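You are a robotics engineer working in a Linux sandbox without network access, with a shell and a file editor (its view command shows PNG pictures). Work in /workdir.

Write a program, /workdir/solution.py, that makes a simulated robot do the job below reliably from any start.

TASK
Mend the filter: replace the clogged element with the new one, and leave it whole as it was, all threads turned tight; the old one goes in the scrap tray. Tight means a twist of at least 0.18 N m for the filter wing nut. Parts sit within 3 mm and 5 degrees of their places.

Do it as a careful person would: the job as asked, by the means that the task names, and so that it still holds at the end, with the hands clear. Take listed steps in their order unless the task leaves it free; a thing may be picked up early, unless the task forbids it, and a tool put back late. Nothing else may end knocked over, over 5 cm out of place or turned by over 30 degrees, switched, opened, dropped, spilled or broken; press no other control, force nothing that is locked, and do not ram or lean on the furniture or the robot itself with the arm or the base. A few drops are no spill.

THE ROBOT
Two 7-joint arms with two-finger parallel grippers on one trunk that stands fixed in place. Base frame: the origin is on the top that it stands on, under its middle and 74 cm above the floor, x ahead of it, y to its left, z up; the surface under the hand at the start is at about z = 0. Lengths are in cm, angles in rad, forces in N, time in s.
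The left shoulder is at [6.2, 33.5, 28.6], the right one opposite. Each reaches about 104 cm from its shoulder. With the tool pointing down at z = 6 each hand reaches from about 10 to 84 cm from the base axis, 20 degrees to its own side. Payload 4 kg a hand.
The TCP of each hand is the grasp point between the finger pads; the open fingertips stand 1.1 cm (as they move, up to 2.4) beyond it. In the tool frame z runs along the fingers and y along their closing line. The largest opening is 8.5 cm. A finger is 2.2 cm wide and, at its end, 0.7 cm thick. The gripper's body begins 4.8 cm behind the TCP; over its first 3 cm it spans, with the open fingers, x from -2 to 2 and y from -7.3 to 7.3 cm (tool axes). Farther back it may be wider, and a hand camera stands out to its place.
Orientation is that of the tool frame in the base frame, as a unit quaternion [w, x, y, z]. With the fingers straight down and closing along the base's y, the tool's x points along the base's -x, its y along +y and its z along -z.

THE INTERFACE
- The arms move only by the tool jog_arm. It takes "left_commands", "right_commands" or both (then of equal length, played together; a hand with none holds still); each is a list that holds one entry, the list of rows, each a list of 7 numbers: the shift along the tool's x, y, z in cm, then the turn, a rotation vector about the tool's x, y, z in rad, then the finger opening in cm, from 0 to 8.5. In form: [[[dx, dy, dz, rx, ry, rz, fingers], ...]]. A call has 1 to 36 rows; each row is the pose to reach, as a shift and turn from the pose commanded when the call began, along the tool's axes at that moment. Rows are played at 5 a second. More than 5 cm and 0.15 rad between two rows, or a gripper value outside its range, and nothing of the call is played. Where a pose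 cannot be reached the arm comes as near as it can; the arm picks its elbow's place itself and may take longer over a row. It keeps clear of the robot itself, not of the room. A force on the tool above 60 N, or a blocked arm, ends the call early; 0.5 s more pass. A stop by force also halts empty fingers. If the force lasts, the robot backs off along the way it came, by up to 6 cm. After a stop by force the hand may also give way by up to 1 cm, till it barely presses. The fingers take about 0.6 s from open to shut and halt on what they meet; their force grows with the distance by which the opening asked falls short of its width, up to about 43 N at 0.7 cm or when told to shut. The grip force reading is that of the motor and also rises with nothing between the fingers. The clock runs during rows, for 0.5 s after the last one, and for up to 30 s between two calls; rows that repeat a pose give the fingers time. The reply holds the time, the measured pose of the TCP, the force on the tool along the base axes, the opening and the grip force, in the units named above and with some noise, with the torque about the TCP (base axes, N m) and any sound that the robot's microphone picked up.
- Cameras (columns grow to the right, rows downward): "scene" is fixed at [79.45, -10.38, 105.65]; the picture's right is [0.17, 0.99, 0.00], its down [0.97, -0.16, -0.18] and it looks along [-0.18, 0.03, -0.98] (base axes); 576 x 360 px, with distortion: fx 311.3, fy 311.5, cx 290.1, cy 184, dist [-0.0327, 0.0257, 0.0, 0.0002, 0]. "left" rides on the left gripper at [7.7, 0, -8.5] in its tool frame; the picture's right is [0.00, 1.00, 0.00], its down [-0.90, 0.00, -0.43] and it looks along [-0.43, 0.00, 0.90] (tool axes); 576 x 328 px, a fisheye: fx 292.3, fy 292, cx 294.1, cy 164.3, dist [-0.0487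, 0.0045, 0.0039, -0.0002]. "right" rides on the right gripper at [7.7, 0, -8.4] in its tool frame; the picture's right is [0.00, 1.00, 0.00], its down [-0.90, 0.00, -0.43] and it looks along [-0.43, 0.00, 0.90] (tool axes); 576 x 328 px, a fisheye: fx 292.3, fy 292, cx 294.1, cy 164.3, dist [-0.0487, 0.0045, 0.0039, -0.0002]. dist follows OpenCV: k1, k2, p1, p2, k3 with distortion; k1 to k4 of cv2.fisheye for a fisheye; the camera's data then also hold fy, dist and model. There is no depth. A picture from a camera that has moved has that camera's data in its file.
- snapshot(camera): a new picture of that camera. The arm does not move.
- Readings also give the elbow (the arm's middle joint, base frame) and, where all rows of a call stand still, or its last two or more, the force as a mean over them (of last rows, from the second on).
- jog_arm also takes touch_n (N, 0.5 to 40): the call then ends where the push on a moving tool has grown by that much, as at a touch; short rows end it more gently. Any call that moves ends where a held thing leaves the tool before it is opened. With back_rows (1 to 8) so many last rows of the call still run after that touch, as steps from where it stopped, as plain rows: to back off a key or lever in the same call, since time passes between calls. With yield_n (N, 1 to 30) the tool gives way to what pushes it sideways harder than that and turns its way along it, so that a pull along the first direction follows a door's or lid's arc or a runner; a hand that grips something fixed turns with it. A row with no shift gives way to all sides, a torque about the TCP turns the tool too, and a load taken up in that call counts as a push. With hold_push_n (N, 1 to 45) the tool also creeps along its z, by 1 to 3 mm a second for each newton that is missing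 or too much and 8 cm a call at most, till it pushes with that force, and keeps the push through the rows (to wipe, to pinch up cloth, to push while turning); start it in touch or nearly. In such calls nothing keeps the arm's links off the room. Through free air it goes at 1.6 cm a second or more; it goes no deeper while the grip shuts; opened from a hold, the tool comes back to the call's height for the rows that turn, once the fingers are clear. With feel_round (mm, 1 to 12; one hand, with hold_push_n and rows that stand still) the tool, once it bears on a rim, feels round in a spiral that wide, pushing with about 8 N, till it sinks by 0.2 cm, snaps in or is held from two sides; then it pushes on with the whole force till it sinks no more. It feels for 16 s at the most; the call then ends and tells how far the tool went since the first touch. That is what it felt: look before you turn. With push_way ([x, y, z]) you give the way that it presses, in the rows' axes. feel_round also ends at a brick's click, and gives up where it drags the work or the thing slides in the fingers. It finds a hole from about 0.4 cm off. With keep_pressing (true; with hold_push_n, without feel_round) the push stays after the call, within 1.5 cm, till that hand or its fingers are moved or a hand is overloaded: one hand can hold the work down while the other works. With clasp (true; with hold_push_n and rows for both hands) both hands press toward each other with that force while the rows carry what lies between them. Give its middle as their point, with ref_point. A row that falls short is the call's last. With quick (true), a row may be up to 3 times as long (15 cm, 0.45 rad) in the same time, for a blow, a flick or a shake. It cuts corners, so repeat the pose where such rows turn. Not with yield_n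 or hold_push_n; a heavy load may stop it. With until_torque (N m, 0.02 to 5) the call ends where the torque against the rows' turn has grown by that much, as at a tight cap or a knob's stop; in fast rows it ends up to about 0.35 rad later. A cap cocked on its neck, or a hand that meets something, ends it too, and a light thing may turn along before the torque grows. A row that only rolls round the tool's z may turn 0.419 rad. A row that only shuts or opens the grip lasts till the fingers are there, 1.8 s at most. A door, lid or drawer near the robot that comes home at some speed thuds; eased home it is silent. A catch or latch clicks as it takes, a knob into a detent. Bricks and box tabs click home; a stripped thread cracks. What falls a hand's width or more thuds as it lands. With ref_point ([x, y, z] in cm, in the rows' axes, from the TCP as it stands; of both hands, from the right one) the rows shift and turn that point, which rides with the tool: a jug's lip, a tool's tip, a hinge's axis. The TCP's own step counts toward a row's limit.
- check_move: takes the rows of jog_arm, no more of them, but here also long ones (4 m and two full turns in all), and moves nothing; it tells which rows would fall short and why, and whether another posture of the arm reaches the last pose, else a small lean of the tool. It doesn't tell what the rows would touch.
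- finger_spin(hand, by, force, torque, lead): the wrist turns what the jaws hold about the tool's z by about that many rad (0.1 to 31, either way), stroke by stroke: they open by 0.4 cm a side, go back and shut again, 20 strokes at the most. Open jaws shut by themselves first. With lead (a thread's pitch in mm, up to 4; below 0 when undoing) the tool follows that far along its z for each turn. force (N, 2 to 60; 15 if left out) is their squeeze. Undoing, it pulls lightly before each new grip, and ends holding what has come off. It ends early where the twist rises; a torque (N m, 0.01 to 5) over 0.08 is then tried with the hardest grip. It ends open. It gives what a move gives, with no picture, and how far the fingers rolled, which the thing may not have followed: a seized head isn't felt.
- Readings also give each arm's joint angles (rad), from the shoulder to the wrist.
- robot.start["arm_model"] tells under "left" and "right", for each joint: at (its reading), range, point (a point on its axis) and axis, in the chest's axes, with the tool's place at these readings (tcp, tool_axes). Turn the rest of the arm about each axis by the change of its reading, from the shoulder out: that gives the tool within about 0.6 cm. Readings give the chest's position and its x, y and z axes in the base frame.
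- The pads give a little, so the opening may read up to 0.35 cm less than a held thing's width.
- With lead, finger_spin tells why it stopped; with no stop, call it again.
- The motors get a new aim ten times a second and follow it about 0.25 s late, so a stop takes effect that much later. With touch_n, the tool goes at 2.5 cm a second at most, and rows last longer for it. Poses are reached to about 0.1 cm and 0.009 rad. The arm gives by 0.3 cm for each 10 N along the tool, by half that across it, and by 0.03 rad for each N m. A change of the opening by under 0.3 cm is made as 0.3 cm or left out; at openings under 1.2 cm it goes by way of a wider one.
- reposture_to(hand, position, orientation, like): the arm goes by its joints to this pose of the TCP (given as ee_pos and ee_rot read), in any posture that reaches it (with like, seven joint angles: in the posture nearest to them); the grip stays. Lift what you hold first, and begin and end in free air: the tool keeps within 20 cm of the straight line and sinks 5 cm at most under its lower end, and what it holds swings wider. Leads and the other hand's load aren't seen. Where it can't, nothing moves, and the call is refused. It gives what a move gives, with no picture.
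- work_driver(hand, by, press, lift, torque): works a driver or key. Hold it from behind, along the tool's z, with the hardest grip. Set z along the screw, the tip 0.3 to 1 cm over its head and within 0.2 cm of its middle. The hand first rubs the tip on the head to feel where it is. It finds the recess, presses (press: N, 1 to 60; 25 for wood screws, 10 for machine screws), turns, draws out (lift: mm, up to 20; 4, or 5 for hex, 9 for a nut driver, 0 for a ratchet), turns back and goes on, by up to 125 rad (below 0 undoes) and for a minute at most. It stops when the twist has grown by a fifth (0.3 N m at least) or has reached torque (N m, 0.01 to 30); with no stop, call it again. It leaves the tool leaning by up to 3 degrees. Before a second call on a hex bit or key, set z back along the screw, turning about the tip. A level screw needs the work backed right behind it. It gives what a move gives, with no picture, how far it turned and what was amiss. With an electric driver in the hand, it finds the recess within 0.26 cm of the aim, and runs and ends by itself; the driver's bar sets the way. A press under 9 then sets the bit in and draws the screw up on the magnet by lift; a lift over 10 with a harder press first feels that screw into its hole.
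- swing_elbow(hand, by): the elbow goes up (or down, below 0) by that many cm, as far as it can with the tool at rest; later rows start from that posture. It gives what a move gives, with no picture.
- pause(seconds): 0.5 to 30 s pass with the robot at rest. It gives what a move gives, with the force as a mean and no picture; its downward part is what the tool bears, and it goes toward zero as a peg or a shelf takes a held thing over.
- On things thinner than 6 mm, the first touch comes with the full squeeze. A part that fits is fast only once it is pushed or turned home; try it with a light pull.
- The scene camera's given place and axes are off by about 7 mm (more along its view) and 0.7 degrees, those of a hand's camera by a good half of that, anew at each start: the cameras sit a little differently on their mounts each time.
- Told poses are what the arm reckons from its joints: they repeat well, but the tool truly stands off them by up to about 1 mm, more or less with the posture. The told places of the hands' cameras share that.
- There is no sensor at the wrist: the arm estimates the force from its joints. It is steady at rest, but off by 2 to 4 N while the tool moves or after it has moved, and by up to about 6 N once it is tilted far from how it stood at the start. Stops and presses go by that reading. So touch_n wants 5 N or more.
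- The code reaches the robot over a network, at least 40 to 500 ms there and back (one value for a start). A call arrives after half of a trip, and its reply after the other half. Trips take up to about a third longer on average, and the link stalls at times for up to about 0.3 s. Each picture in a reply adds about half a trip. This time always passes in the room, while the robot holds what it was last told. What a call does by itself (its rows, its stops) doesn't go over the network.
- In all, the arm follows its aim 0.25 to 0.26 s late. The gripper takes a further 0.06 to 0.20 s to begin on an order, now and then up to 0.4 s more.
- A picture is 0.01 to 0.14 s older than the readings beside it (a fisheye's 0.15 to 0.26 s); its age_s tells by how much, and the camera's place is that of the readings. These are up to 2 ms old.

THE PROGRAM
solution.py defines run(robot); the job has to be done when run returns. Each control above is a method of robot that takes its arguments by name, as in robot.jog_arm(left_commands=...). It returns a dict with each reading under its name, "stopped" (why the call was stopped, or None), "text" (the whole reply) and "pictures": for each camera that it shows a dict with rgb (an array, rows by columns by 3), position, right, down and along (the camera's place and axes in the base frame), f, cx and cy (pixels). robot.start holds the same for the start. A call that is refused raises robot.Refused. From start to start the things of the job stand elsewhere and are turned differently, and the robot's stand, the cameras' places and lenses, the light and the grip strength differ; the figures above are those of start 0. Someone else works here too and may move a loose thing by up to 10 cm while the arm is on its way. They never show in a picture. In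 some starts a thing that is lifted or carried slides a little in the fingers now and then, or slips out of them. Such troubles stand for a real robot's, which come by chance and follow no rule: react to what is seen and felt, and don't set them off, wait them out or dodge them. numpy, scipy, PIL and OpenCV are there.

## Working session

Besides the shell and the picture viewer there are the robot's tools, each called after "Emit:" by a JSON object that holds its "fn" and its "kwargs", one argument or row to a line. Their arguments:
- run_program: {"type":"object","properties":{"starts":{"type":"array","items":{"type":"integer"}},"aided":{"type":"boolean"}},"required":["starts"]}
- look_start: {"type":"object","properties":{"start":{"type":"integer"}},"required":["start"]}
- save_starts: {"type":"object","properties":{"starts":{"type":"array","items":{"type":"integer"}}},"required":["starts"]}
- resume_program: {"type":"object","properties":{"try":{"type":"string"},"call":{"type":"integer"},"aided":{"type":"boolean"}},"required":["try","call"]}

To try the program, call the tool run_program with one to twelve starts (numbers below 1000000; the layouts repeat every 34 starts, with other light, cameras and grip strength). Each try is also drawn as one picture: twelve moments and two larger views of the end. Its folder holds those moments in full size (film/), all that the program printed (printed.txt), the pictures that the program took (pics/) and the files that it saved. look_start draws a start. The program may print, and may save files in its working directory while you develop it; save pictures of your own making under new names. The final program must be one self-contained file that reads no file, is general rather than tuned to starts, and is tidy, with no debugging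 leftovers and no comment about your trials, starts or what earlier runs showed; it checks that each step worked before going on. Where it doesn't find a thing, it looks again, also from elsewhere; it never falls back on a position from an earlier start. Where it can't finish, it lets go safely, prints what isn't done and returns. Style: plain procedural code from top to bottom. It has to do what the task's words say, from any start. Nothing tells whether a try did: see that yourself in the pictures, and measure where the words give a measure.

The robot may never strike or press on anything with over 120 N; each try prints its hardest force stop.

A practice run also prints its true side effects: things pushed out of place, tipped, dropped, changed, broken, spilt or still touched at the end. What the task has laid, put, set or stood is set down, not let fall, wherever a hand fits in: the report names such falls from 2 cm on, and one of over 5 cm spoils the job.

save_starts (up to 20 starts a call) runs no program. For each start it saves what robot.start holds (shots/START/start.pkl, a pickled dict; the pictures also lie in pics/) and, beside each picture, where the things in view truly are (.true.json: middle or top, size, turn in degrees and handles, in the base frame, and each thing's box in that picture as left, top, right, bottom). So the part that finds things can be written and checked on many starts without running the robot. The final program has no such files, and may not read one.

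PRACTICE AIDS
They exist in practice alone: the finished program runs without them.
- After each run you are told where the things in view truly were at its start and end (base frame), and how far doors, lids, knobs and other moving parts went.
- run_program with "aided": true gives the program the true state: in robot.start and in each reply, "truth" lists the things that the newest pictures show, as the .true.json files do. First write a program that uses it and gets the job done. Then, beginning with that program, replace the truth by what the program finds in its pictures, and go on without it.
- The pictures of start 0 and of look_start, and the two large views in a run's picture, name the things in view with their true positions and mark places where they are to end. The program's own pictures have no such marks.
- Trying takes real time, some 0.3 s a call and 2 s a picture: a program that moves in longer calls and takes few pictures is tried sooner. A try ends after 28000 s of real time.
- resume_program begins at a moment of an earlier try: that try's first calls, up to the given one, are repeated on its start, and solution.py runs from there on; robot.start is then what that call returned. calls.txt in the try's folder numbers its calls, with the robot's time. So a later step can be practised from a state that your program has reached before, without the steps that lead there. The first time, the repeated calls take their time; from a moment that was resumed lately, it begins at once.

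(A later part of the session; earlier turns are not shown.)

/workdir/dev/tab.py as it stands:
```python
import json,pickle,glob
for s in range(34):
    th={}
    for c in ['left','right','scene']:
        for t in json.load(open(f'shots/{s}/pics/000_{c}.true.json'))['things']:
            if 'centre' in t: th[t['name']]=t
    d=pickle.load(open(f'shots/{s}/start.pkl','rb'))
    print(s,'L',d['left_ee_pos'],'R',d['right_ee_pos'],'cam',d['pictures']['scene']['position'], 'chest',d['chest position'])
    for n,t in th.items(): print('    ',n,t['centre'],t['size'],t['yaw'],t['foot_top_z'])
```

View /workdir/dev/sc0.png

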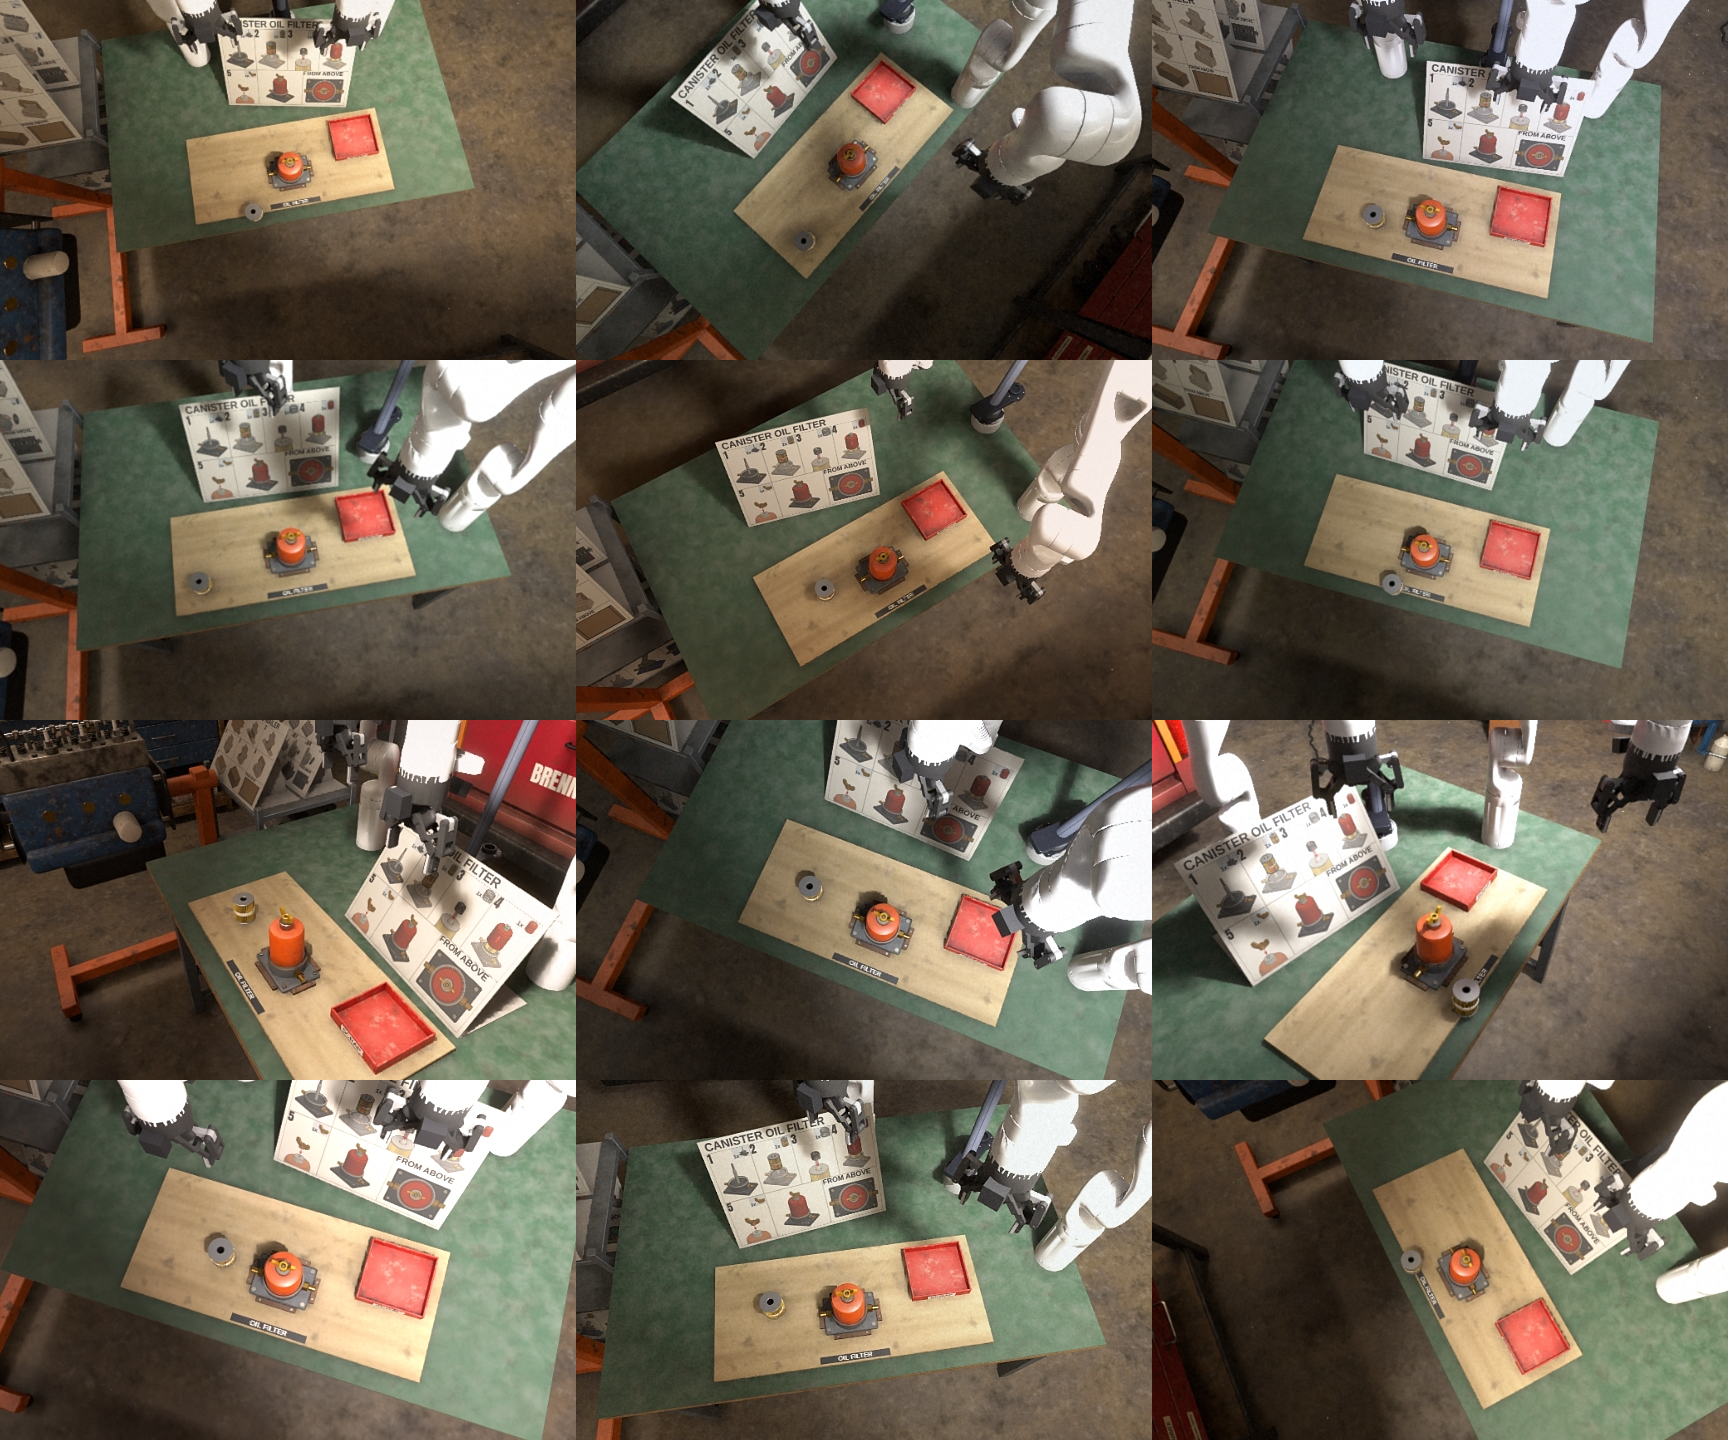

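```bash
cd /workdir; python3 dev/tab.py > dev/tab.txt; grep -A8 -E "^(19|2[0-9]|3[0-3]) " dev/tab.txt | grep -v -E "wing|base|^--" | cut -c1-130; python3 -c "
from PIL import Image
im=Image.open('shots/8/pics/000_scene.png').crop((10,50,400,330)).resize((1560,1120),Image.LANCZOS); im.save('dev/a.png')
"
```

```text
19 L [46.0, 42.61, 34.09] R [36.81, -7.77, 39.76] cam [ 91.95  16.17 108.29] chest [0.02, 0.02, 28.57]
     new element [67.3, 0.1, 4.6] [5.4, 5.1, 6.2] 108.0 [1.5, 7.7]
     filter canister [56.5, 13.0, 10.5] [7.5, 7.5, 10.0] 90.0 [5.5, 15.5]
     scrap tray [48.5, 36.5, 2.9] [15.0, 14.0, 2.8] 90.0 [1.5, 4.3]
     oil filter leaflet [20.1, 4.3, 13.3] [42.0, 19.3, 26.5] 77.0 [0.0, 26.5]
20 L [36.13, 10.48, 34.84] R [34.77, -14.54, 41.28] cam [75.31 -2.52 99.03] chest [-0.0, 0.03, 28.56]
     new element [57.1, 1.6, 4.6] [5.4, 5.1, 6.2] -96.0 [1.5, 7.7]
     filter canister [48.4, -3.9, 10.5] [7.5, 7.5, 10.0] 135.0 [5.5, 15.5]
     scrap tray [26.2, 7.1, 2.9] [15.0, 14.0, 2.8] 135.0 [1.5, 4.3]
     oil filter leaflet [20.0, -20.7, 13.3] [42.0, 19.3, 26.5] 137.0 [0.0, 26.5]
     oil filter parts board [46.3, -6.0, 1.1] [68.0, 30.0, 2.2] 135.0 [0.0, 2.2]
21 L [42.02, 18.63, 35.21] R [35.35, -12.92, 39.25] cam [ 73.51   4.36 104.97] chest [-0.02, -0.0, 28.59]
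     new element [57.3, -14.6, 4.6] [5.4, 5.1, 6.2] -167.0 [1.5, 7.7]
     filter canister [52.0, -0.4, 10.5] [7.5, 7.5, 10.0] 135.0 [5.5, 15.5]
     oil filter leaflet [29.9, -28.9, 13.3] [42.0, 19.3, 26.5] 123.0 [0.0, 26.5]
     scrap tray [29.7, 10.6, 2.9] [15.0, 14.0, 2.8] 135.0 [1.5, 4.3]
     oil filter parts board [49.9, -2.5, 1.1] [68.0, 30.0, 2.2] 135.0 [0.0, 2.2]
22 L [35.69, 11.92, 42.96] R [38.0, -25.87, 39.19] cam [ 85.81 -19.84 100.31] chest [-0.01, 0.0, 28.58]
     new element [58.1, -32.8, 4.6] [5.4, 5.1, 6.2] 126.0 [1.5, 7.7]
     filter canister [56.5, -7.0, 10.5] [7.5, 7.5, 10.0] 90.0 [5.5, 15.5]
     oil filter leaflet [19.8, -0.6, 13.3] [42.0, 19.3, 26.5] 94.0 [0.0, 26.5]
     scrap tray [48.5, 16.5, 2.9] [15.0, 14.0, 2.8] 90.0 [1.5, 4.3]
23 L [35.59, 12.13, 39.92] R [43.13, -15.9, 34.18] cam [ 72.84   9.34 103.71] chest [-0.01, 0.0, 28.56]
     new element [72.1, -13.2, 4.6] [5.4, 5.1, 6.2] -37.0 [1.5, 7.7]
     filter canister [52.0, -0.4, 10.5] [7.5, 7.5, 10.0] 135.0 [5.5, 15.5]
     oil filter leaflet [21.4, -19.5, 13.3] [42.0, 19.3, 26.5] 131.0 [0.0, 26.5]
     oil filter parts board [49.9, -2.5, 1.1] [68.0, 30.0, 2.2] 135.0 [0.0, 2.2]
     scrap tray [29.7, 10.6, 2.9] [15.0, 14.0, 2.8] 135.0 [1.5, 4.3]
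24 L [34.98, 13.8, 37.94] R [40.63, -21.6, 36.46] cam [47.37 69.93 69.41] chest [-0.0, 0.01, 28.6]
     new element [65.6, -12.3, 4.6] [5.4, 5.1, 6.2] -106.0 [1.5, 7.7]
     filter canister [52.0, -0.4, 10.5] [7.5, 7.5, 10.0] 135.0 [5.5, 15.5]
     oil filter leaflet [24.4, -25.1, 13.3] [42.0, 19.3, 26.5] 128.0 [0.0, 26.5]
     scrap tray [29.7, 10.6, 2.9] [15.0, 14.0, 2.8] 135.0 [1.5, 4.3]
     oil filter parts board [49.9, -2.5, 1.1] [68.0, 30.0, 2.2] 135.0 [0.0, 2.2]
25 L [35.17, 13.39, 42.71] R [34.47, -15.09, 40.14] cam [87.79  2.44 99.86] chest [-0.01, 0.01, 28.59]
     new element [56.2, -20.7, 4.6] [5.4, 5.1, 6.2] 67.0 [1.5, 7.7]
     filter canister [56.5, 3.0, 10.5] [7.5, 7.5, 10.0] 90.0 [5.5, 15.5]
     oil filter leaflet [21.4, -1.5, 13.3] [42.0, 19.3, 26.5] 90.0 [0.0, 26.5]
     scrap tray [48.5, 26.5, 2.9] [15.0, 14.0, 2.8] 90.0 [1.5, 4.3]
26 L [34.69, 14.49, 41.87] R [41.6, -19.67, 36.18] cam [ 80.94 -62.61  68.82] chest [0.01, -0.0, 28.58]
     new element [58.9, -17.2, 4.6] [5.4, 5.1, 6.2] 37.0 [1.5, 7.7]
     filter canister [51.5, -2.0, 10.5] [7.5, 7.5, 10.0] 90.0 [5.5, 15.5]
     oil filter leaflet [16.9, -4.2, 13.3] [42.0, 19.3, 26.5] 92.0 [0.0, 26.5]
     oil filter parts board [48.5, -2.0, 1.1] [68.0, 30.0, 2.2] 90.0 [0.0, 2.2]
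     scrap tray [43.5, 21.5, 2.9] [15.0, 14.0, 2.8] 90.0 [1.5, 4.3]
27 L [40.44, 47.98, 38.4] R [45.95, -0.8, 37.92] cam [79.42 56.23 85.48] chest [-0.01, 0.0, 28.56]
     new element [66.1, 22.8, 4.6] [5.4, 5.1, 6.2] 161.0 [1.5, 7.7]
     filter canister [52.0, 21.5, 10.5] [7.5, 7.5, 10.0] 180.0 [5.5, 15.5]
     oil filter leaflet [53.2, -15.7, 13.3] [42.0, 19.3, 26.5] -161.0 [0.0, 26.5]
     oil filter parts board [52.0, 18.5, 1.1] [68.0, 30.0, 2.2] 180.0 [0.0, 2.2]
     scrap tray [28.5, 13.5, 2.9] [15.0, 14.0, 2.8] 180.0 [1.5, 4.3]
28 L [43.29, 15.47, 35.88] R [47.74, -25.99, 32.67] cam [ 85.24 -71.27 119.49] chest [0.01, -0.02, 28.58]
     new element [67.6, -11.6, 4.6] [5.4, 5.1, 6.2] 120.0 [1.5, 7.7]
     filter canister [56.5, -7.0, 10.5] [7.5, 7.5, 10.0] 90.0 [5.5, 15.5]
     scrap tray [48.5, 16.5, 2.9] [15.0, 14.0, 2.8] 90.0 [1.5, 4.3]
     oil filter parts board [53.5, -7.0, 1.1] [68.0, 30.0, 2.2] 90.0 [0.0, 2.2]
     oil filter leaflet [19.5, -5.1, 13.3] [42.0, 19.3, 26.5] 83.0 [0.0, 26.5]
29 L [35.3, 13.12, 38.57] R [33.11, -17.82, 42.35] cam [74.83 20.26 97.85] chest [-0.01, -0.03, 28.6]
     new element [65.3, -17.3, 4.6] [5.4, 5.1, 6.2] -156.0 [1.5, 7.7]
     filter canister [52.0, -0.4, 10.5] [7.5, 7.5, 10.0] 135.0 [5.5, 15.5]
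     oil filter leaflet [21.7, -20.6, 13.3] [42.0, 19.3, 26.5] 127.0 [0.0, 26.5]
     scrap tray [29.7, 10.6, 2.9] [15.0, 14.0, 2.8] 135.0 [1.5, 4.3]
     oil filter parts board [49.9, -2.5, 1.1] [68.0, 30.0, 2.2] 135.0 [0.0, 2.2]
30 L [35.96, 11.23, 41.09] R [34.61, -14.73, 39.68] cam [23.31 52.37 81.39] chest [-0.0, -0.0, 28.58]
     new element [59.5, -13.7, 4.6] [5.4, 5.1, 6.2] 129.0 [1.5, 7.7]
     filter canister [52.0, -0.4, 10.5] [7.5, 7.5, 10.0] 135.0 [5.5, 15.5]
     oil filter leaflet [20.9, -18.5, 13.3] [42.0, 19.3, 26.5] 133.0 [0.0, 26.5]
     scrap tray [29.7, 10.6, 2.9] [15.0, 14.0, 2.8] 135.0 [1.5, 4.3]
     oil filter parts board [49.9, -2.5, 1.1] [68.0, 30.0, 2.2] 135.0 [0.0, 2.2]
31 L [35.47, 12.56, 41.82] R [32.0, -19.78, 39.52] cam [ 81.07 -18.1  104.67] chest [-0.01, -0.0, 28.59]
     new element [67.0, -25.1, 4.6] [5.4, 5.1, 6.2] 65.0 [1.5, 7.7]
     filter canister [56.5, -7.0, 10.5] [7.5, 7.5, 10.0] 90.0 [5.5, 15.5]
     oil filter leaflet [21.7, 4.8, 13.3] [42.0, 19.3, 26.5] 80.0 [0.0, 26.5]
     scrap tray [48.5, 16.5, 2.9] [15.0, 14.0, 2.8] 90.0 [1.5, 4.3]
32 L [38.14, 38.78, 40.76] R [37.41, 3.98, 30.6] cam [ 60.13  57.09 105.18] chest [-0.0, -0.02, 28.59]
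     new element [67.0, 33.1, 4.6] [5.4, 5.1, 6.2] 71.0 [1.5, 7.7]
     filter canister [52.0, 21.5, 10.5] [7.5, 7.5, 10.0] 180.0 [5.5, 15.5]
     scrap tray [28.5, 13.5, 2.9] [15.0, 14.0, 2.8] 180.0 [1.5, 4.3]
     oil filter leaflet [53.9, -15.8, 13.3] [42.0, 19.3, 26.5] 167.0 [0.0, 26.5]
     oil filter parts board [52.0, 18.5, 1.1] [68.0, 30.0, 2.2] 180.0 [0.0, 2.2]
33 L [42.61, 17.28, 36.02] R [43.08, -16.18, 36.5] cam [69.62  8.54 98.66] chest [-0.0, 0.03, 28.58]
     new element [53.6, -14.0, 4.6] [5.4, 5.1, 6.2] 142.0 [1.5, 7.7]
     filter canister [44.9, -0.4, 10.5] [7.5, 7.5, 10.0] 135.0 [5.5, 15.5]
     oil filter leaflet [21.5, -21.1, 13.3] [42.0, 19.3, 26.5] 132.0 [0.0, 26.5]
     oil filter parts board [42.8, -2.5, 1.1] [68.0, 30.0, 2.2] 135.0 [0.0, 2.2]
     scrap tray [22.6, 10.6, 2.9] [15.0, 14.0, 2.8] 135.0 [1.5, 4.3]
```

View /workdir/dev/sc1.png

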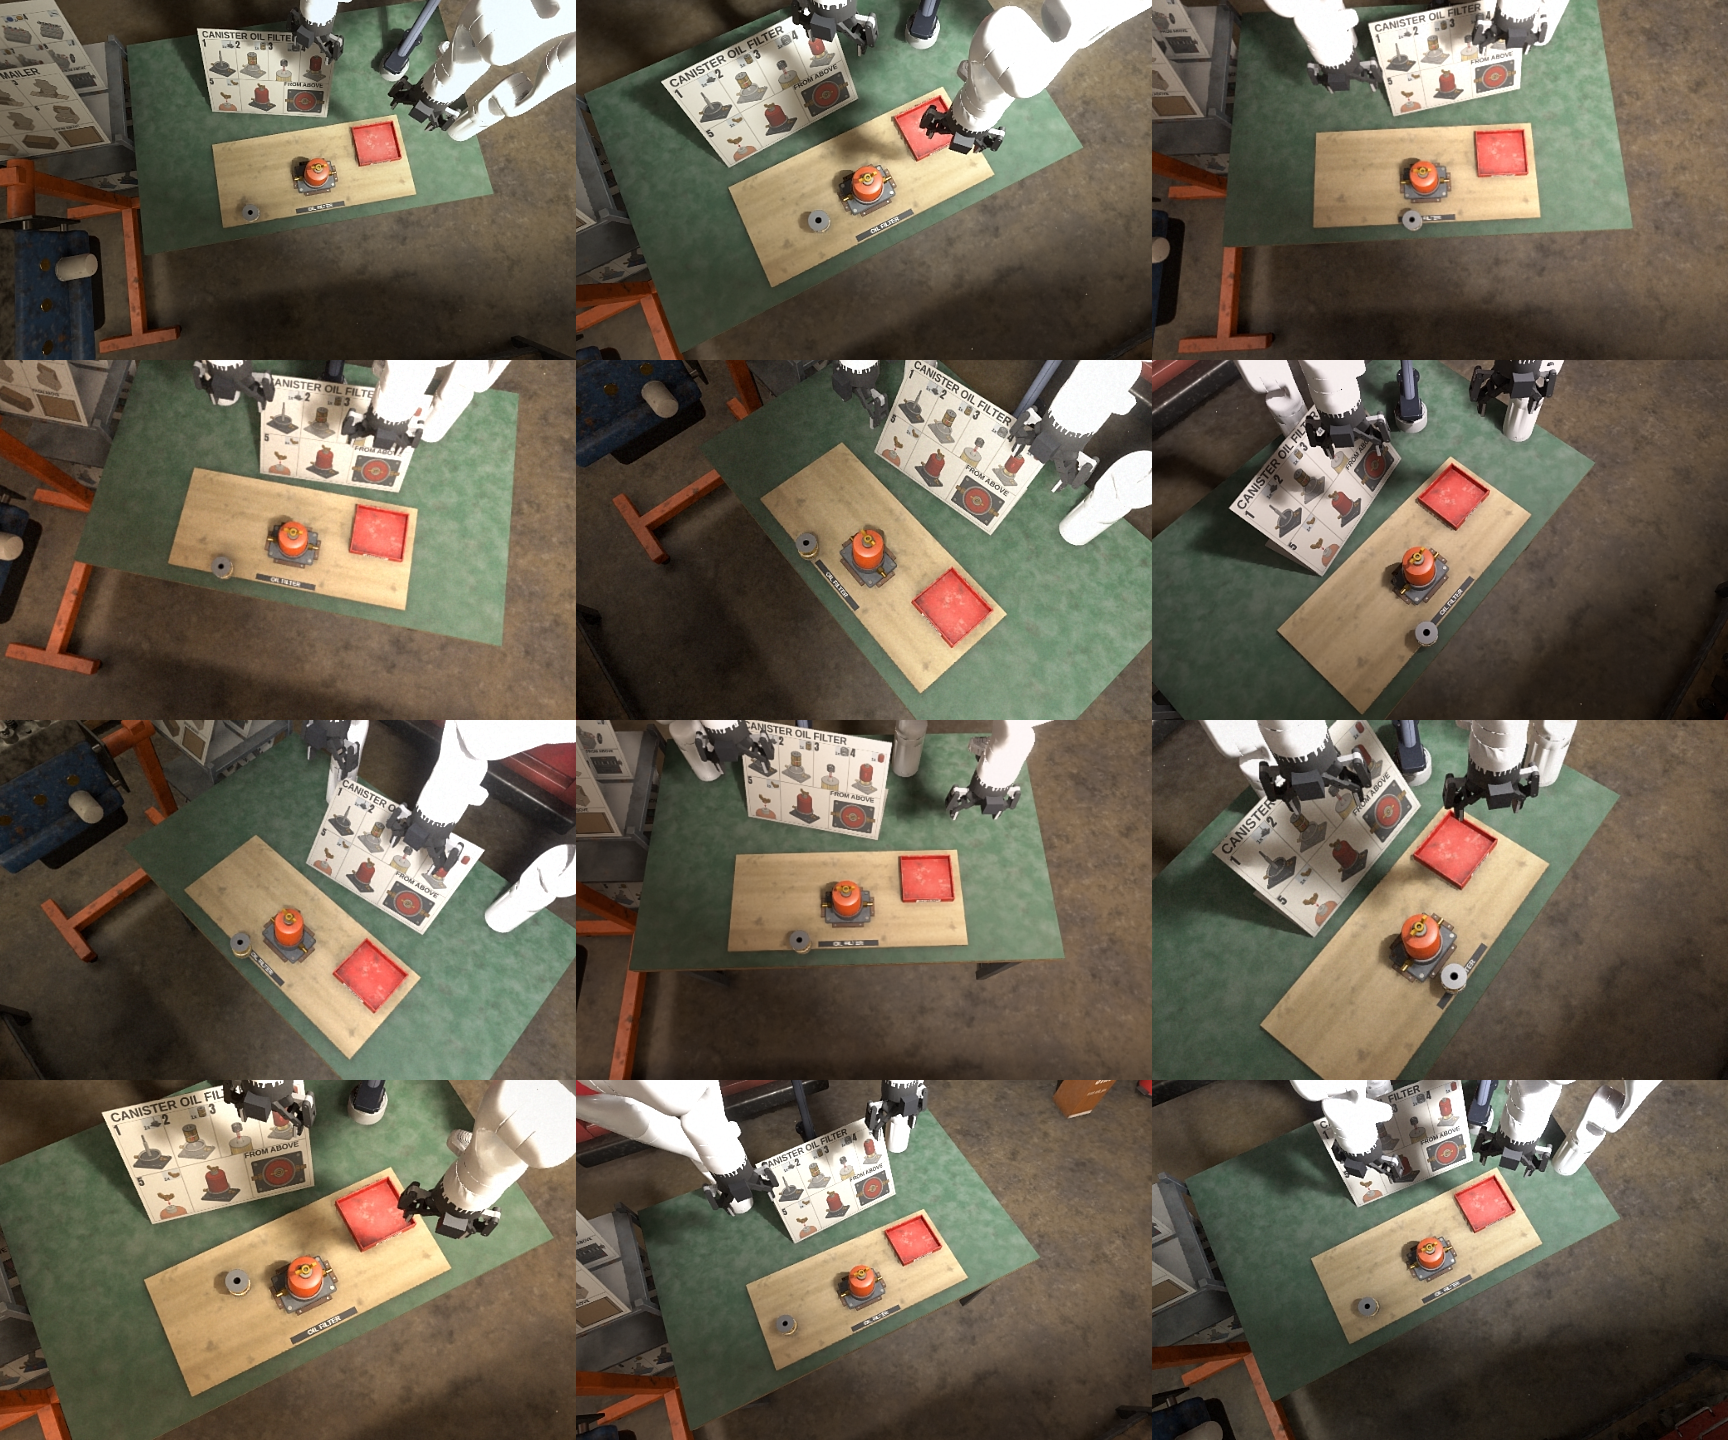

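View /workdir/dev/sc2.png

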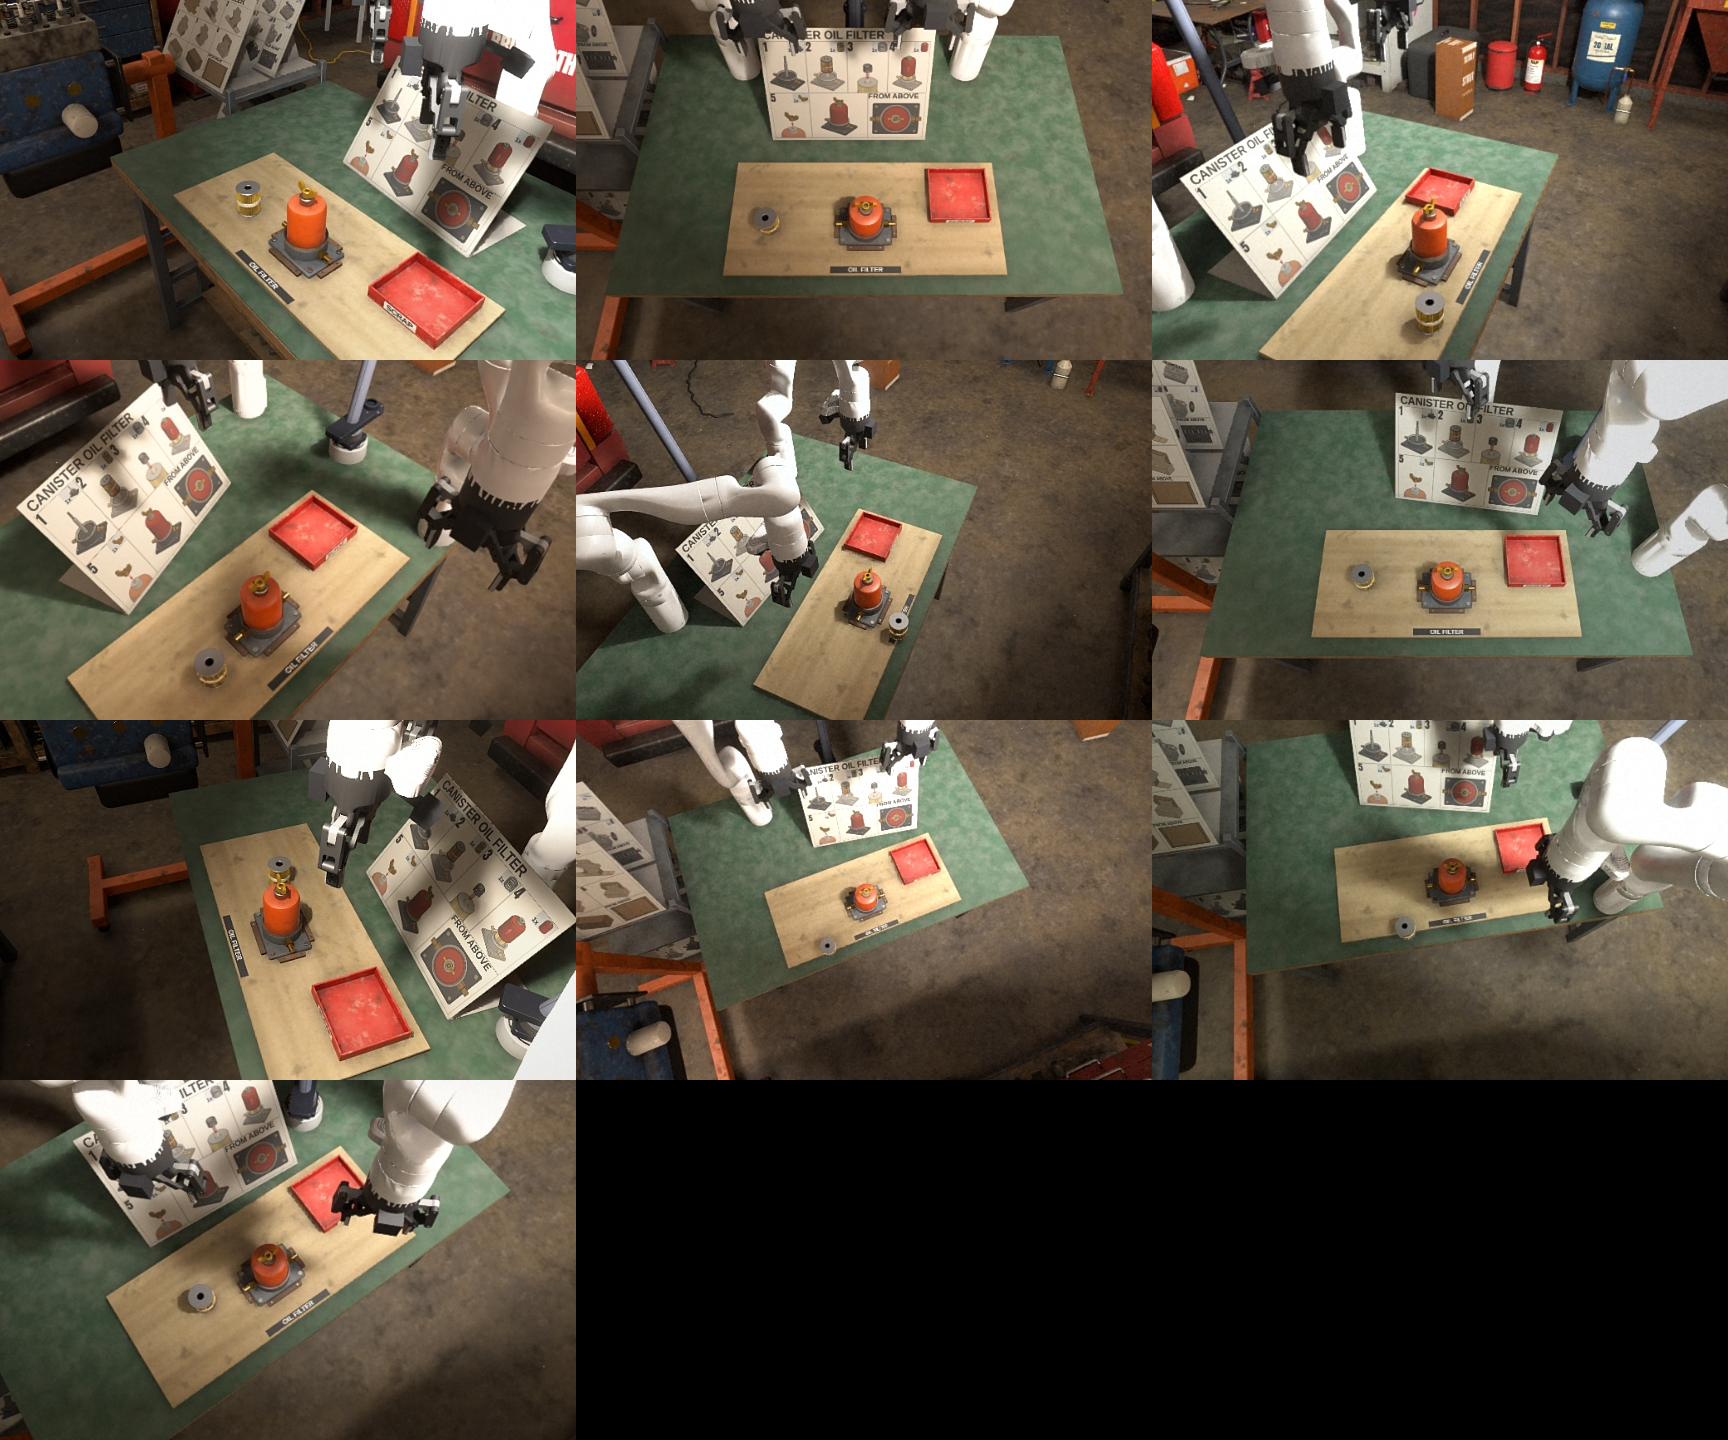

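View /workdir/dev/a.png

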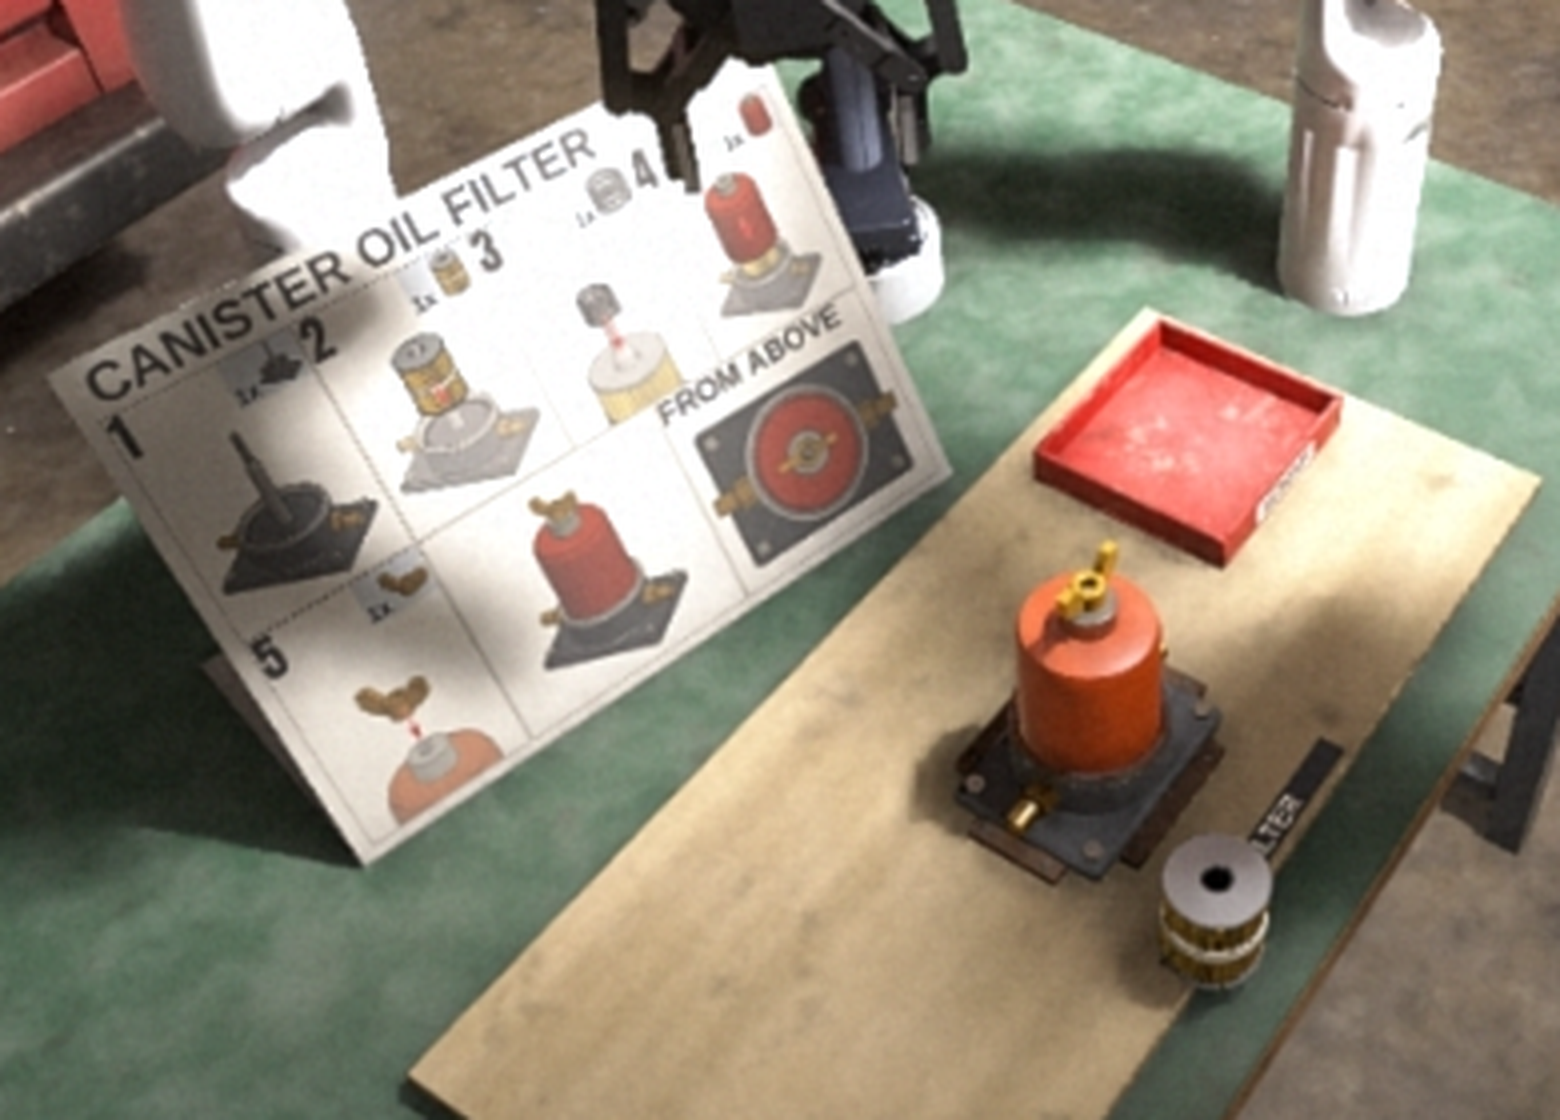

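```bash
cd /workdir; cat > dev/lib0.py <<'E'
import numpy as np, cv2, json, pickle
from scipy.spatial.transform import Rotation as Rot
S = {}
def note(r):
    S.update({k: v for k, v in r.items() if k != 'pictures'})
    return r
def pose(hand):
    q = S[hand + '_ee_rot']
    return np.array(S[hand + '_ee_pos'], float), Rot.from_quat([q[1], q[2], q[3], q[0]]).as_matrix()
DOWN = np.diag([-1., 1., -1.])
def down(yaw, tilt=0.):
    return Rot.from_rotvec([0, 0, yaw]).as_matrix() @ DOWN @ Rot.from_rotvec([0, tilt, 0]).as_matrix()
def yaw_of(R): return np.arctan2(-R[0, 1], R[1, 1])
def wrap(a): return (a + np.pi) % (2 * np.pi) - np.pi
GAP = {'left': 8.5, 'right': 8.5}
def move(robot, hand, p=None, R=None, gap=None, step=3., turn=0.14, hold=1, **kw):
    p0, R0 = pose(hand)
    p = p0 if p is None else np.array(p, float)
    R = R0 if R is None else R
    if gap is not None: GAP[hand] = gap
    d = R0.T @ (p - p0); rv = Rot.from_matrix(R0.T @ R).as_rotvec()
    n = int(max(1, np.ceil(np.linalg.norm(d) / step), np.ceil(np.linalg.norm(rv) / turn)))
    if n + hold > 36:
        move(robot, hand, (p + p0) / 2, R0 @ Rot.from_rotvec(rv / 2).as_matrix(), gap, step, turn, 0, **kw)
        return move(robot, hand, p, R, gap, step, turn, hold, **kw)
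    rows = [[*(d * min(1, i / n)), *(rv * min(1, i / n)), GAP[hand]] for i in range(1, n + 1 + hold)]
    rows = [[float(x) for x in r] for r in rows]
    return note(robot.jog_arm(**{hand + '_commands': [rows]}, **kw))
def roll(robot, hand, a):
    "turn by a about base z (tool down)"
    n = int(np.ceil(abs(a) / 0.3))
    rows = [[0, 0, 0, 0, 0, float(-a * min(1, i / n)), GAP[hand]] for i in range(1, n + 2)]
    return note(robot.jog_arm(**{hand + '_commands': [rows]}))
def show(tag, hand='left'):
    p, R = pose(hand)
    print(tag, 't', S['clock'], 'p', p, 'yaw %.3f' % yaw_of(R), 'F', S[hand + '_wrist_force'], 'T', S[hand + '_torque'], 'gap', S[hand + '_finger_gap'], S[hand + '_finger_force'], 'q', S[hand + '_joint angles'], 'stop', S['stopped'])
def snap(robot, cam):
    r = note(robot.snapshot(camera=cam))
    return r['pictures'][cam]
def truth(name):
    for t in S.get('truth', []):
        if t['name'] == name and 'centre' in t: return t
E
cat > dev/e1.py <<'E'
def run(robot):
    note(robot.start)
    print(robot.start['truth'])
    h = 'left'
    r = move(robot, h, [47, 30, 34]); show('a'); print(r['text']); print(r.keys(), r['pictures'].keys())
    roll(robot, h, -np.pi/2); show('b')
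    # leaflet
    move(robot, h, [45, 6, 28], down(-np.pi/2, -0.45)); show('c'); snap(robot, h)
    move(robot, h, [36, 0, 26], down(-np.pi/2, -0.45)); show('c'); snap(robot, h)
    move(robot, h, [47, 21.5, 30], down(-np.pi/2)); show('d'); snap(robot, h)
    move(robot, h, [47, 21.5, 22], down(-np.pi/2)); show('d'); r=robot.snapshot(camera=h); print(r['text']); print(r.get('truth'))
    move(robot, h, [47, 21.5, 19.5], down(-np.pi/2)); show('d'); snap(robot, h)
    move(robot, h, [47, 21.5, 22], down(-np.pi/2))
    move(robot, h, [47, 30, 22], down(-np.pi/2, -0.6)); show('d'); snap(robot, h)
    move(robot, h, [47, 33, 14], down(-np.pi/2, -0.8)); show('d'); snap(robot, h)
    move(robot, h, [47, 33, 26], down(-np.pi/2)); show('d')
    move(robot, h, [72.7, 26.4, 24], down(-np.pi/2)); show('d'); snap(robot, h)
    move(robot, h, [72.7, 26.4, 11], down(-np.pi/2)); show('d'); snap(robot, h)
    move(robot, h, [72.7, 26.4, 24], down(-np.pi/2)); show('d')
E
cat dev/lib0.py dev/e1.py > solution.py
```

```text
(no output)
```

Emit:
{"fn": "run_program", "kwargs": {
  "starts": [1],
  "aided": true
}}

```text
start 1: the program ran to its end; ended at 38 s after 23 calls; force stops 0; side effects: none; picture: runs/004_start1/film.png
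truly, at the start (base frame, cm): new element middle [72.7, 26.4, 4.6], turned 180.0 degrees; filter canister middle [47.0, 21.5, 10.5], turned 180.0 degrees; filter wing nut middle [47.0, 21.5, 16.6], turned 180.0 degrees; scrap tray top [23.5, 13.5, 1.9], turned 180.0 degrees; oil filter leaflet middle [45.1, -14.2, 13.3], turned -176.0 degrees; scrap tray middle [23.5, 13.5, 2.9], turned 180.0 degrees; oil filter base middle [47.0, 21.5, 8.9], turned 180.0 degrees; oil filter parts board middle [47.0, 18.5, 1.1], turned 180.0 degrees
truly, at the end (base frame, cm): new element middle [72.7, 26.4, 4.6], turned 180.0 degrees; filter canister middle [47.0, 21.5, 10.5], turned 180.0 degrees; filter wing nut middle [47.0, 21.5, 16.6], turned 180.0 degrees; scrap tray top [23.5, 13.5, 1.9], turned 180.0 degrees; oil filter leaflet middle [45.1, -14.2, 13.3], turned -176.0 degrees; oil filter base middle [47.0, 21.5, 8.9], turned 180.0 degrees; oil filter parts board middle [47.0, 18.5, 1.1], turned 180.0 degrees; scrap tray middle [23.5, 13.5, 2.9], turned 180.0 degrees
.1 p [45.17 20.21 31.6 ] yaw -1.583 F [0.6, -2.3, -0.3] T [0.38, 0.13, -0.07] gap 8.52 0.0 q [-0.061, 0.272, -0.569, 1.562, 0.236, 1.325, -2.105] stop None
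d t 16.9 p [47.02 21.54 21.96] yaw -1.574 F [0.2, -0.8, -1.6] T [0.14, 0.05, 0.13] gap 8.52 0.0 q [-0.094, 0.417, -0.518, 1.691, 0.232, 1.096, -2.061] stop None
taken
[{'name': 'new element', 'centre': [72.7, 26.4, 4.6], 'size': [5.4, 5.1, 6.2], 'yaw': 180.0, 'tilt': 0, 'foot_top_z': [1.5, 7.7]}, {'name': 'filter canister', 'centre': [47.0, 21.5, 10.5], 'size': [7.5, 7.5, 10.0], 'yaw': 180.0, 'tilt': 0, 'foot_top_z': [5.5, 15.5]}, {'name': 'filter wing nut', 'centre': [47.0, 21.5, 16.6], 'size': [4.6, 1.8, 2.3], 'yaw': 180.0, 'tilt': 0, 'foot_top_z': [15.5, 17.8]}, {'name': 'scrap tray', 'top': [23.5, 13.5, 1.9], 'size': [13.8, 12.8], 'yaw': 180.0}, {'name': 'oil filter base', 'centre': [47.0, 21.5, 8.9], 'size': [14.4, 9.6, 14.7], 'yaw': 180.0, 'tilt': 0, 'foot_top_z': [1.5, 16.2]}, {'name': 'oil filter parts board', 'centre': [47.0, 18.5, 1.1], 'size': [68.0, 30.0, 2.2], 'yaw': 180.0, 'tilt': 0, 'foot_top_z': [0.0, 2.2]}, {'name': 'oil filter leaflet', 'centre': [45.1, -14.2, 13.3], 'size': [42.0, 19.3, 26.5], 'yaw': -176.0, 'tilt': 0, 'foot_top_z': [0.0, 26.5]}, {'name': 'scrap tray', 'centre': [23.5, 13.5, 2.9], 'size': [15.0, 14.0, 2.8], 'yaw': 180.0, 'tilt': 0, 'foot_top_z': [1.5, 4.3]}]
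d t 19.0 p [47.04 21.47 19.55] yaw -1.574 F [-0.2, -2.5, 0.8] T [0.58, 0.01, -0.16] gap 8.52 0.0 q [-0.106, 0.452, -0.536, 1.735, 0.264, 1.026, -2.091] stop None
d t 23.4 p [47.06 30.   21.97] yaw -1.573 F [1.5, -0.5, -2.8] T [0.18, 0.08, -0.1] gap 8.52 0.1 q [-0.834, 0.576, -0.747, 1.74, -0.239, 1.075, -1.29] stop None
d t 26.0 p [46.95 32.96 13.97] yaw -1.573 F [0.6, -0.5, -1.5] T [0.21, 0.15, 0.07] gap 8.52 0.1 q [-0.953, 0.862, -0.742, 1.758, -0.246, 0.991, -1.072] stop None
d t 29.2 p [47.02 33.06 26.03] yaw -1.571 F [-1.2, 0.5, -1.3] T [0.02, -0.13, -0.08] gap 8.52 0.1 q [-0.396, 0.335, -0.525, 1.66, 0.176, 1.192, -1.742] stop None
d t 32.3 p [72.67 26.48 23.85] yaw -1.571 F [-2.3, -0.1, -2.0] T [0.24, -0.36, 0.15] gap 8.52 0.1 q [0.019, 1.044, -0.419, 0.408, 0.36, 1.719, -1.754] stop None
d t 35.2 p [72.75 26.38 11.1 ] yaw -1.571 F [-0.1, -0.4, 1.0] T [0.13, -0.01, -0.14] gap 8.52 0.1 q [-0.033, 1.089, -0.424, 0.747, 0.379, 1.361, -1.826] stop None
d t 38.2 p [72.72 26.37 23.95] yaw -1.574 F [-0.8, -1.3, 0.0] T [0.41, -0.18, -0.01] gap 8.52 0.1 q [0.03, 1.045, -0.393, 0.396, 0.344, 1.724, -1.751] stop None
```

```bash
cd /workdir; ls runs/004_start1 runs/004_start1/pics; head -c 3500 runs/004_start1/printed.txt | tail -c 2600; cat runs/004_start1/calls.txt | cut -c1-150 | head -8
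cat > dev/mont.py <<'E'
import sys,glob
from PIL import Image, ImageDraw
# mont.py out cols scale [crop=l,t,r,b] files...
out,cols,sc=sys.argv[1],int(sys.argv[2]),float(sys.argv[3]); fs=sys.argv[4:]
crop=None
if fs[0].startswith('crop='): crop=tuple(map(int,fs[0][5:].split(','))); fs=fs[1:]
ims=[Image.open(f).convert('RGB') for f in fs]
if crop: ims=[i.crop(crop) for i in ims]
ims=[i.resize((int(i.width*sc),int(i.height*sc)),Image.BICUBIC) for i in ims]
w=max(i.width for i in ims);h=max(i.height for i in ims)
W=Image.new('RGB',(w*cols,h*((len(ims)+cols-1)//cols)))
for k,i in enumerate(ims):
    ImageDraw.Draw(i).text((3,3),'/'.join(fs[k].split('/')[-3::2]),fill=(0,255,255))
    W.paste(i,(w*(k%cols),h*(k//cols)))
W.save(out)
E
python3 dev/mont.py dev/a.png 3 1.1 $(ls runs/004_start1/pics/*left.png | tail -9)
```

```text
runs/004_start1:
calls.txt
film
film.png
pics
printed.txt
solution.py

runs/004_start1/pics:
000_left.json
000_left.png
000_right.json
000_right.png
000_scene.json
000_scene.png
005_left.json
005_left.png
007_left.json
007_left.png
010_left.json
010_left.png
012_left.json
012_left.png
014_left.json
014_left.png
018_left.json
018_left.png
021_left.json
021_left.png
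025_left.json
025_left.png
027_left.json
027_left.png
}, {'name': 'oil filter parts board', 'centre': [47.0, 18.5, 1.1], 'size': [68.0, 30.0, 2.2], 'yaw': 180.0, 'tilt': 0, 'foot_top_z': [0.0, 2.2]}]
a t 2.4 p [47.01 29.98 33.99] yaw -0.002 F [0.5, -0.5, 1.5] T [0.06, 0.29, -0.19] gap 8.52 0.0 q [0.518, 0.258, 0.597, 1.489, -0.145, 1.44, -3.06] stop None
clock: 2.4
left_ee_pos: [47.01, 29.98, 33.99]
left_ee_rot: [-0.001, 0.001, 1.0, 0.001]
left_wrist_force: [0.5, -0.5, 1.5]
left_torque: [0.06, 0.29, -0.19]
left_finger_gap: 8.52
left_finger_force: 0.0
left_joint angles: [0.518, 0.258, 0.597, 1.489, -0.145, 1.44, -3.06]
left_elbow: [16.02, 28.1, 69.2]
right_ee_pos: [37.53, -2.63, 34.05]
right_ee_rot: [0.0, 0.001, 1.0, 0.0]
right_wrist_force: [0.0, 0.0, 0.1]
right_torque: [0.01, 0.0, 0.01]
right_finger_gap: 8.52
right_finger_force: 0.1
right_joint angles: [0.749, 0.304, -0.023, 1.386, 0.007, 1.452, 2.37]
right_elbow: [15.6, -24.8, 68.69]
left joints allow a turn about the tool's z of: [6.283, 0.0]
chest position: [-0.01, 0.0, 28.58]
chest axes: [[1.0, -0.0001, 0.0], [0.0001, 1.0, 0.0], [0.0, 0.0, 1.0]]
dict_keys(['stopped', 'text', 'clock', 'left_ee_pos', 'left_ee_rot', 'left_wrist_force', 'left_torque', 'left_finger_gap', 'left_finger_force', 'left_joint angles', 'left_elbow', 'right_ee_pos', 'right_ee_rot', 'right_wrist_force', 'right_torque', 'right_finger_gap', 'right_finger_force', 'right_joint angles', 'right_elbow', "left joints allow a turn about the tool's z of", 'chest position', 'chest axes', 'truth', 'pictures']) dict_keys([])
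b t 4.8 p [47.01 30.06 34.  ] yaw -1.571 F [-1.0, 1.5, -1.0] T [0.13, -0.37, -0.02] gap 8.52 0.1 q [-0.349, 0.29, -0.571, 1.459, 0.157, 1.44, -1.794] stop None
c t 7.8 p [44.95  5.93 28.05] yaw -1.573 F [1.7, 2.3, -2.4] T [-0.08, 0.47, -0.12] gap 8.52 0.0 q [-0.173, 0.393, -0.707, 1.665, -0.183, 0.972, -1.95] stop None
c t 10.4 p [37.81  0.89 26.36] yaw -1.559 F [25.7, 22.1, -0.5] T [-2.11, 2.71, -0.52] gap 8.52 0.1 q [-0.14, 0.349, -0.791, 1.845, -0.29, 0.81, -2.012] stop None
d t 14.1 p [45.17 20.21 31.6 ] yaw -1.583 F [0.6, -2.3, -0.3] T [0.38, 0.13, -0.07] gap 8.52 0.0 q [-0.061, 0.272, -0.569, 1.562, 0.236, 1.325, -2.105] stop None
d t 16.9 p [47.02 21.54 21.96] yaw -1.574 F [0.2, -0.8, -1.6] T [0.14, 0.05, 0.13] gap 8.52 0.0 q [-0.094, 0.417, -0.518, 1.691, 0.232, 1.096, -2.061] stop None
taken
[{'name': 'new element', 'centre': [72.7, 26.4, 4.6], 'size': [5.4, 5.1, 6.2], 'yaw': 180.0, 'tilt': 0, 'foot_top_z': [1.5, 7.7]}, {'name': 'filter canister', 'centre': [47.0, 21.5, 10.5], 'size': [7.5, 7.5, 10.0], 'yaw': 180.0, 'tilt': 0, 'foot_top_z': [5.5, 15.5]}, {'name': 'fi1 2.4 s jog_arm
2 4.8 s jog_arm
3 7.8 s jog_arm
4 8.2 s snapshot
5 10.4 s jog_arm
6 11.0 s snapshot
7 14.1 s jog_arm
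8 14.7 s snapshot
```

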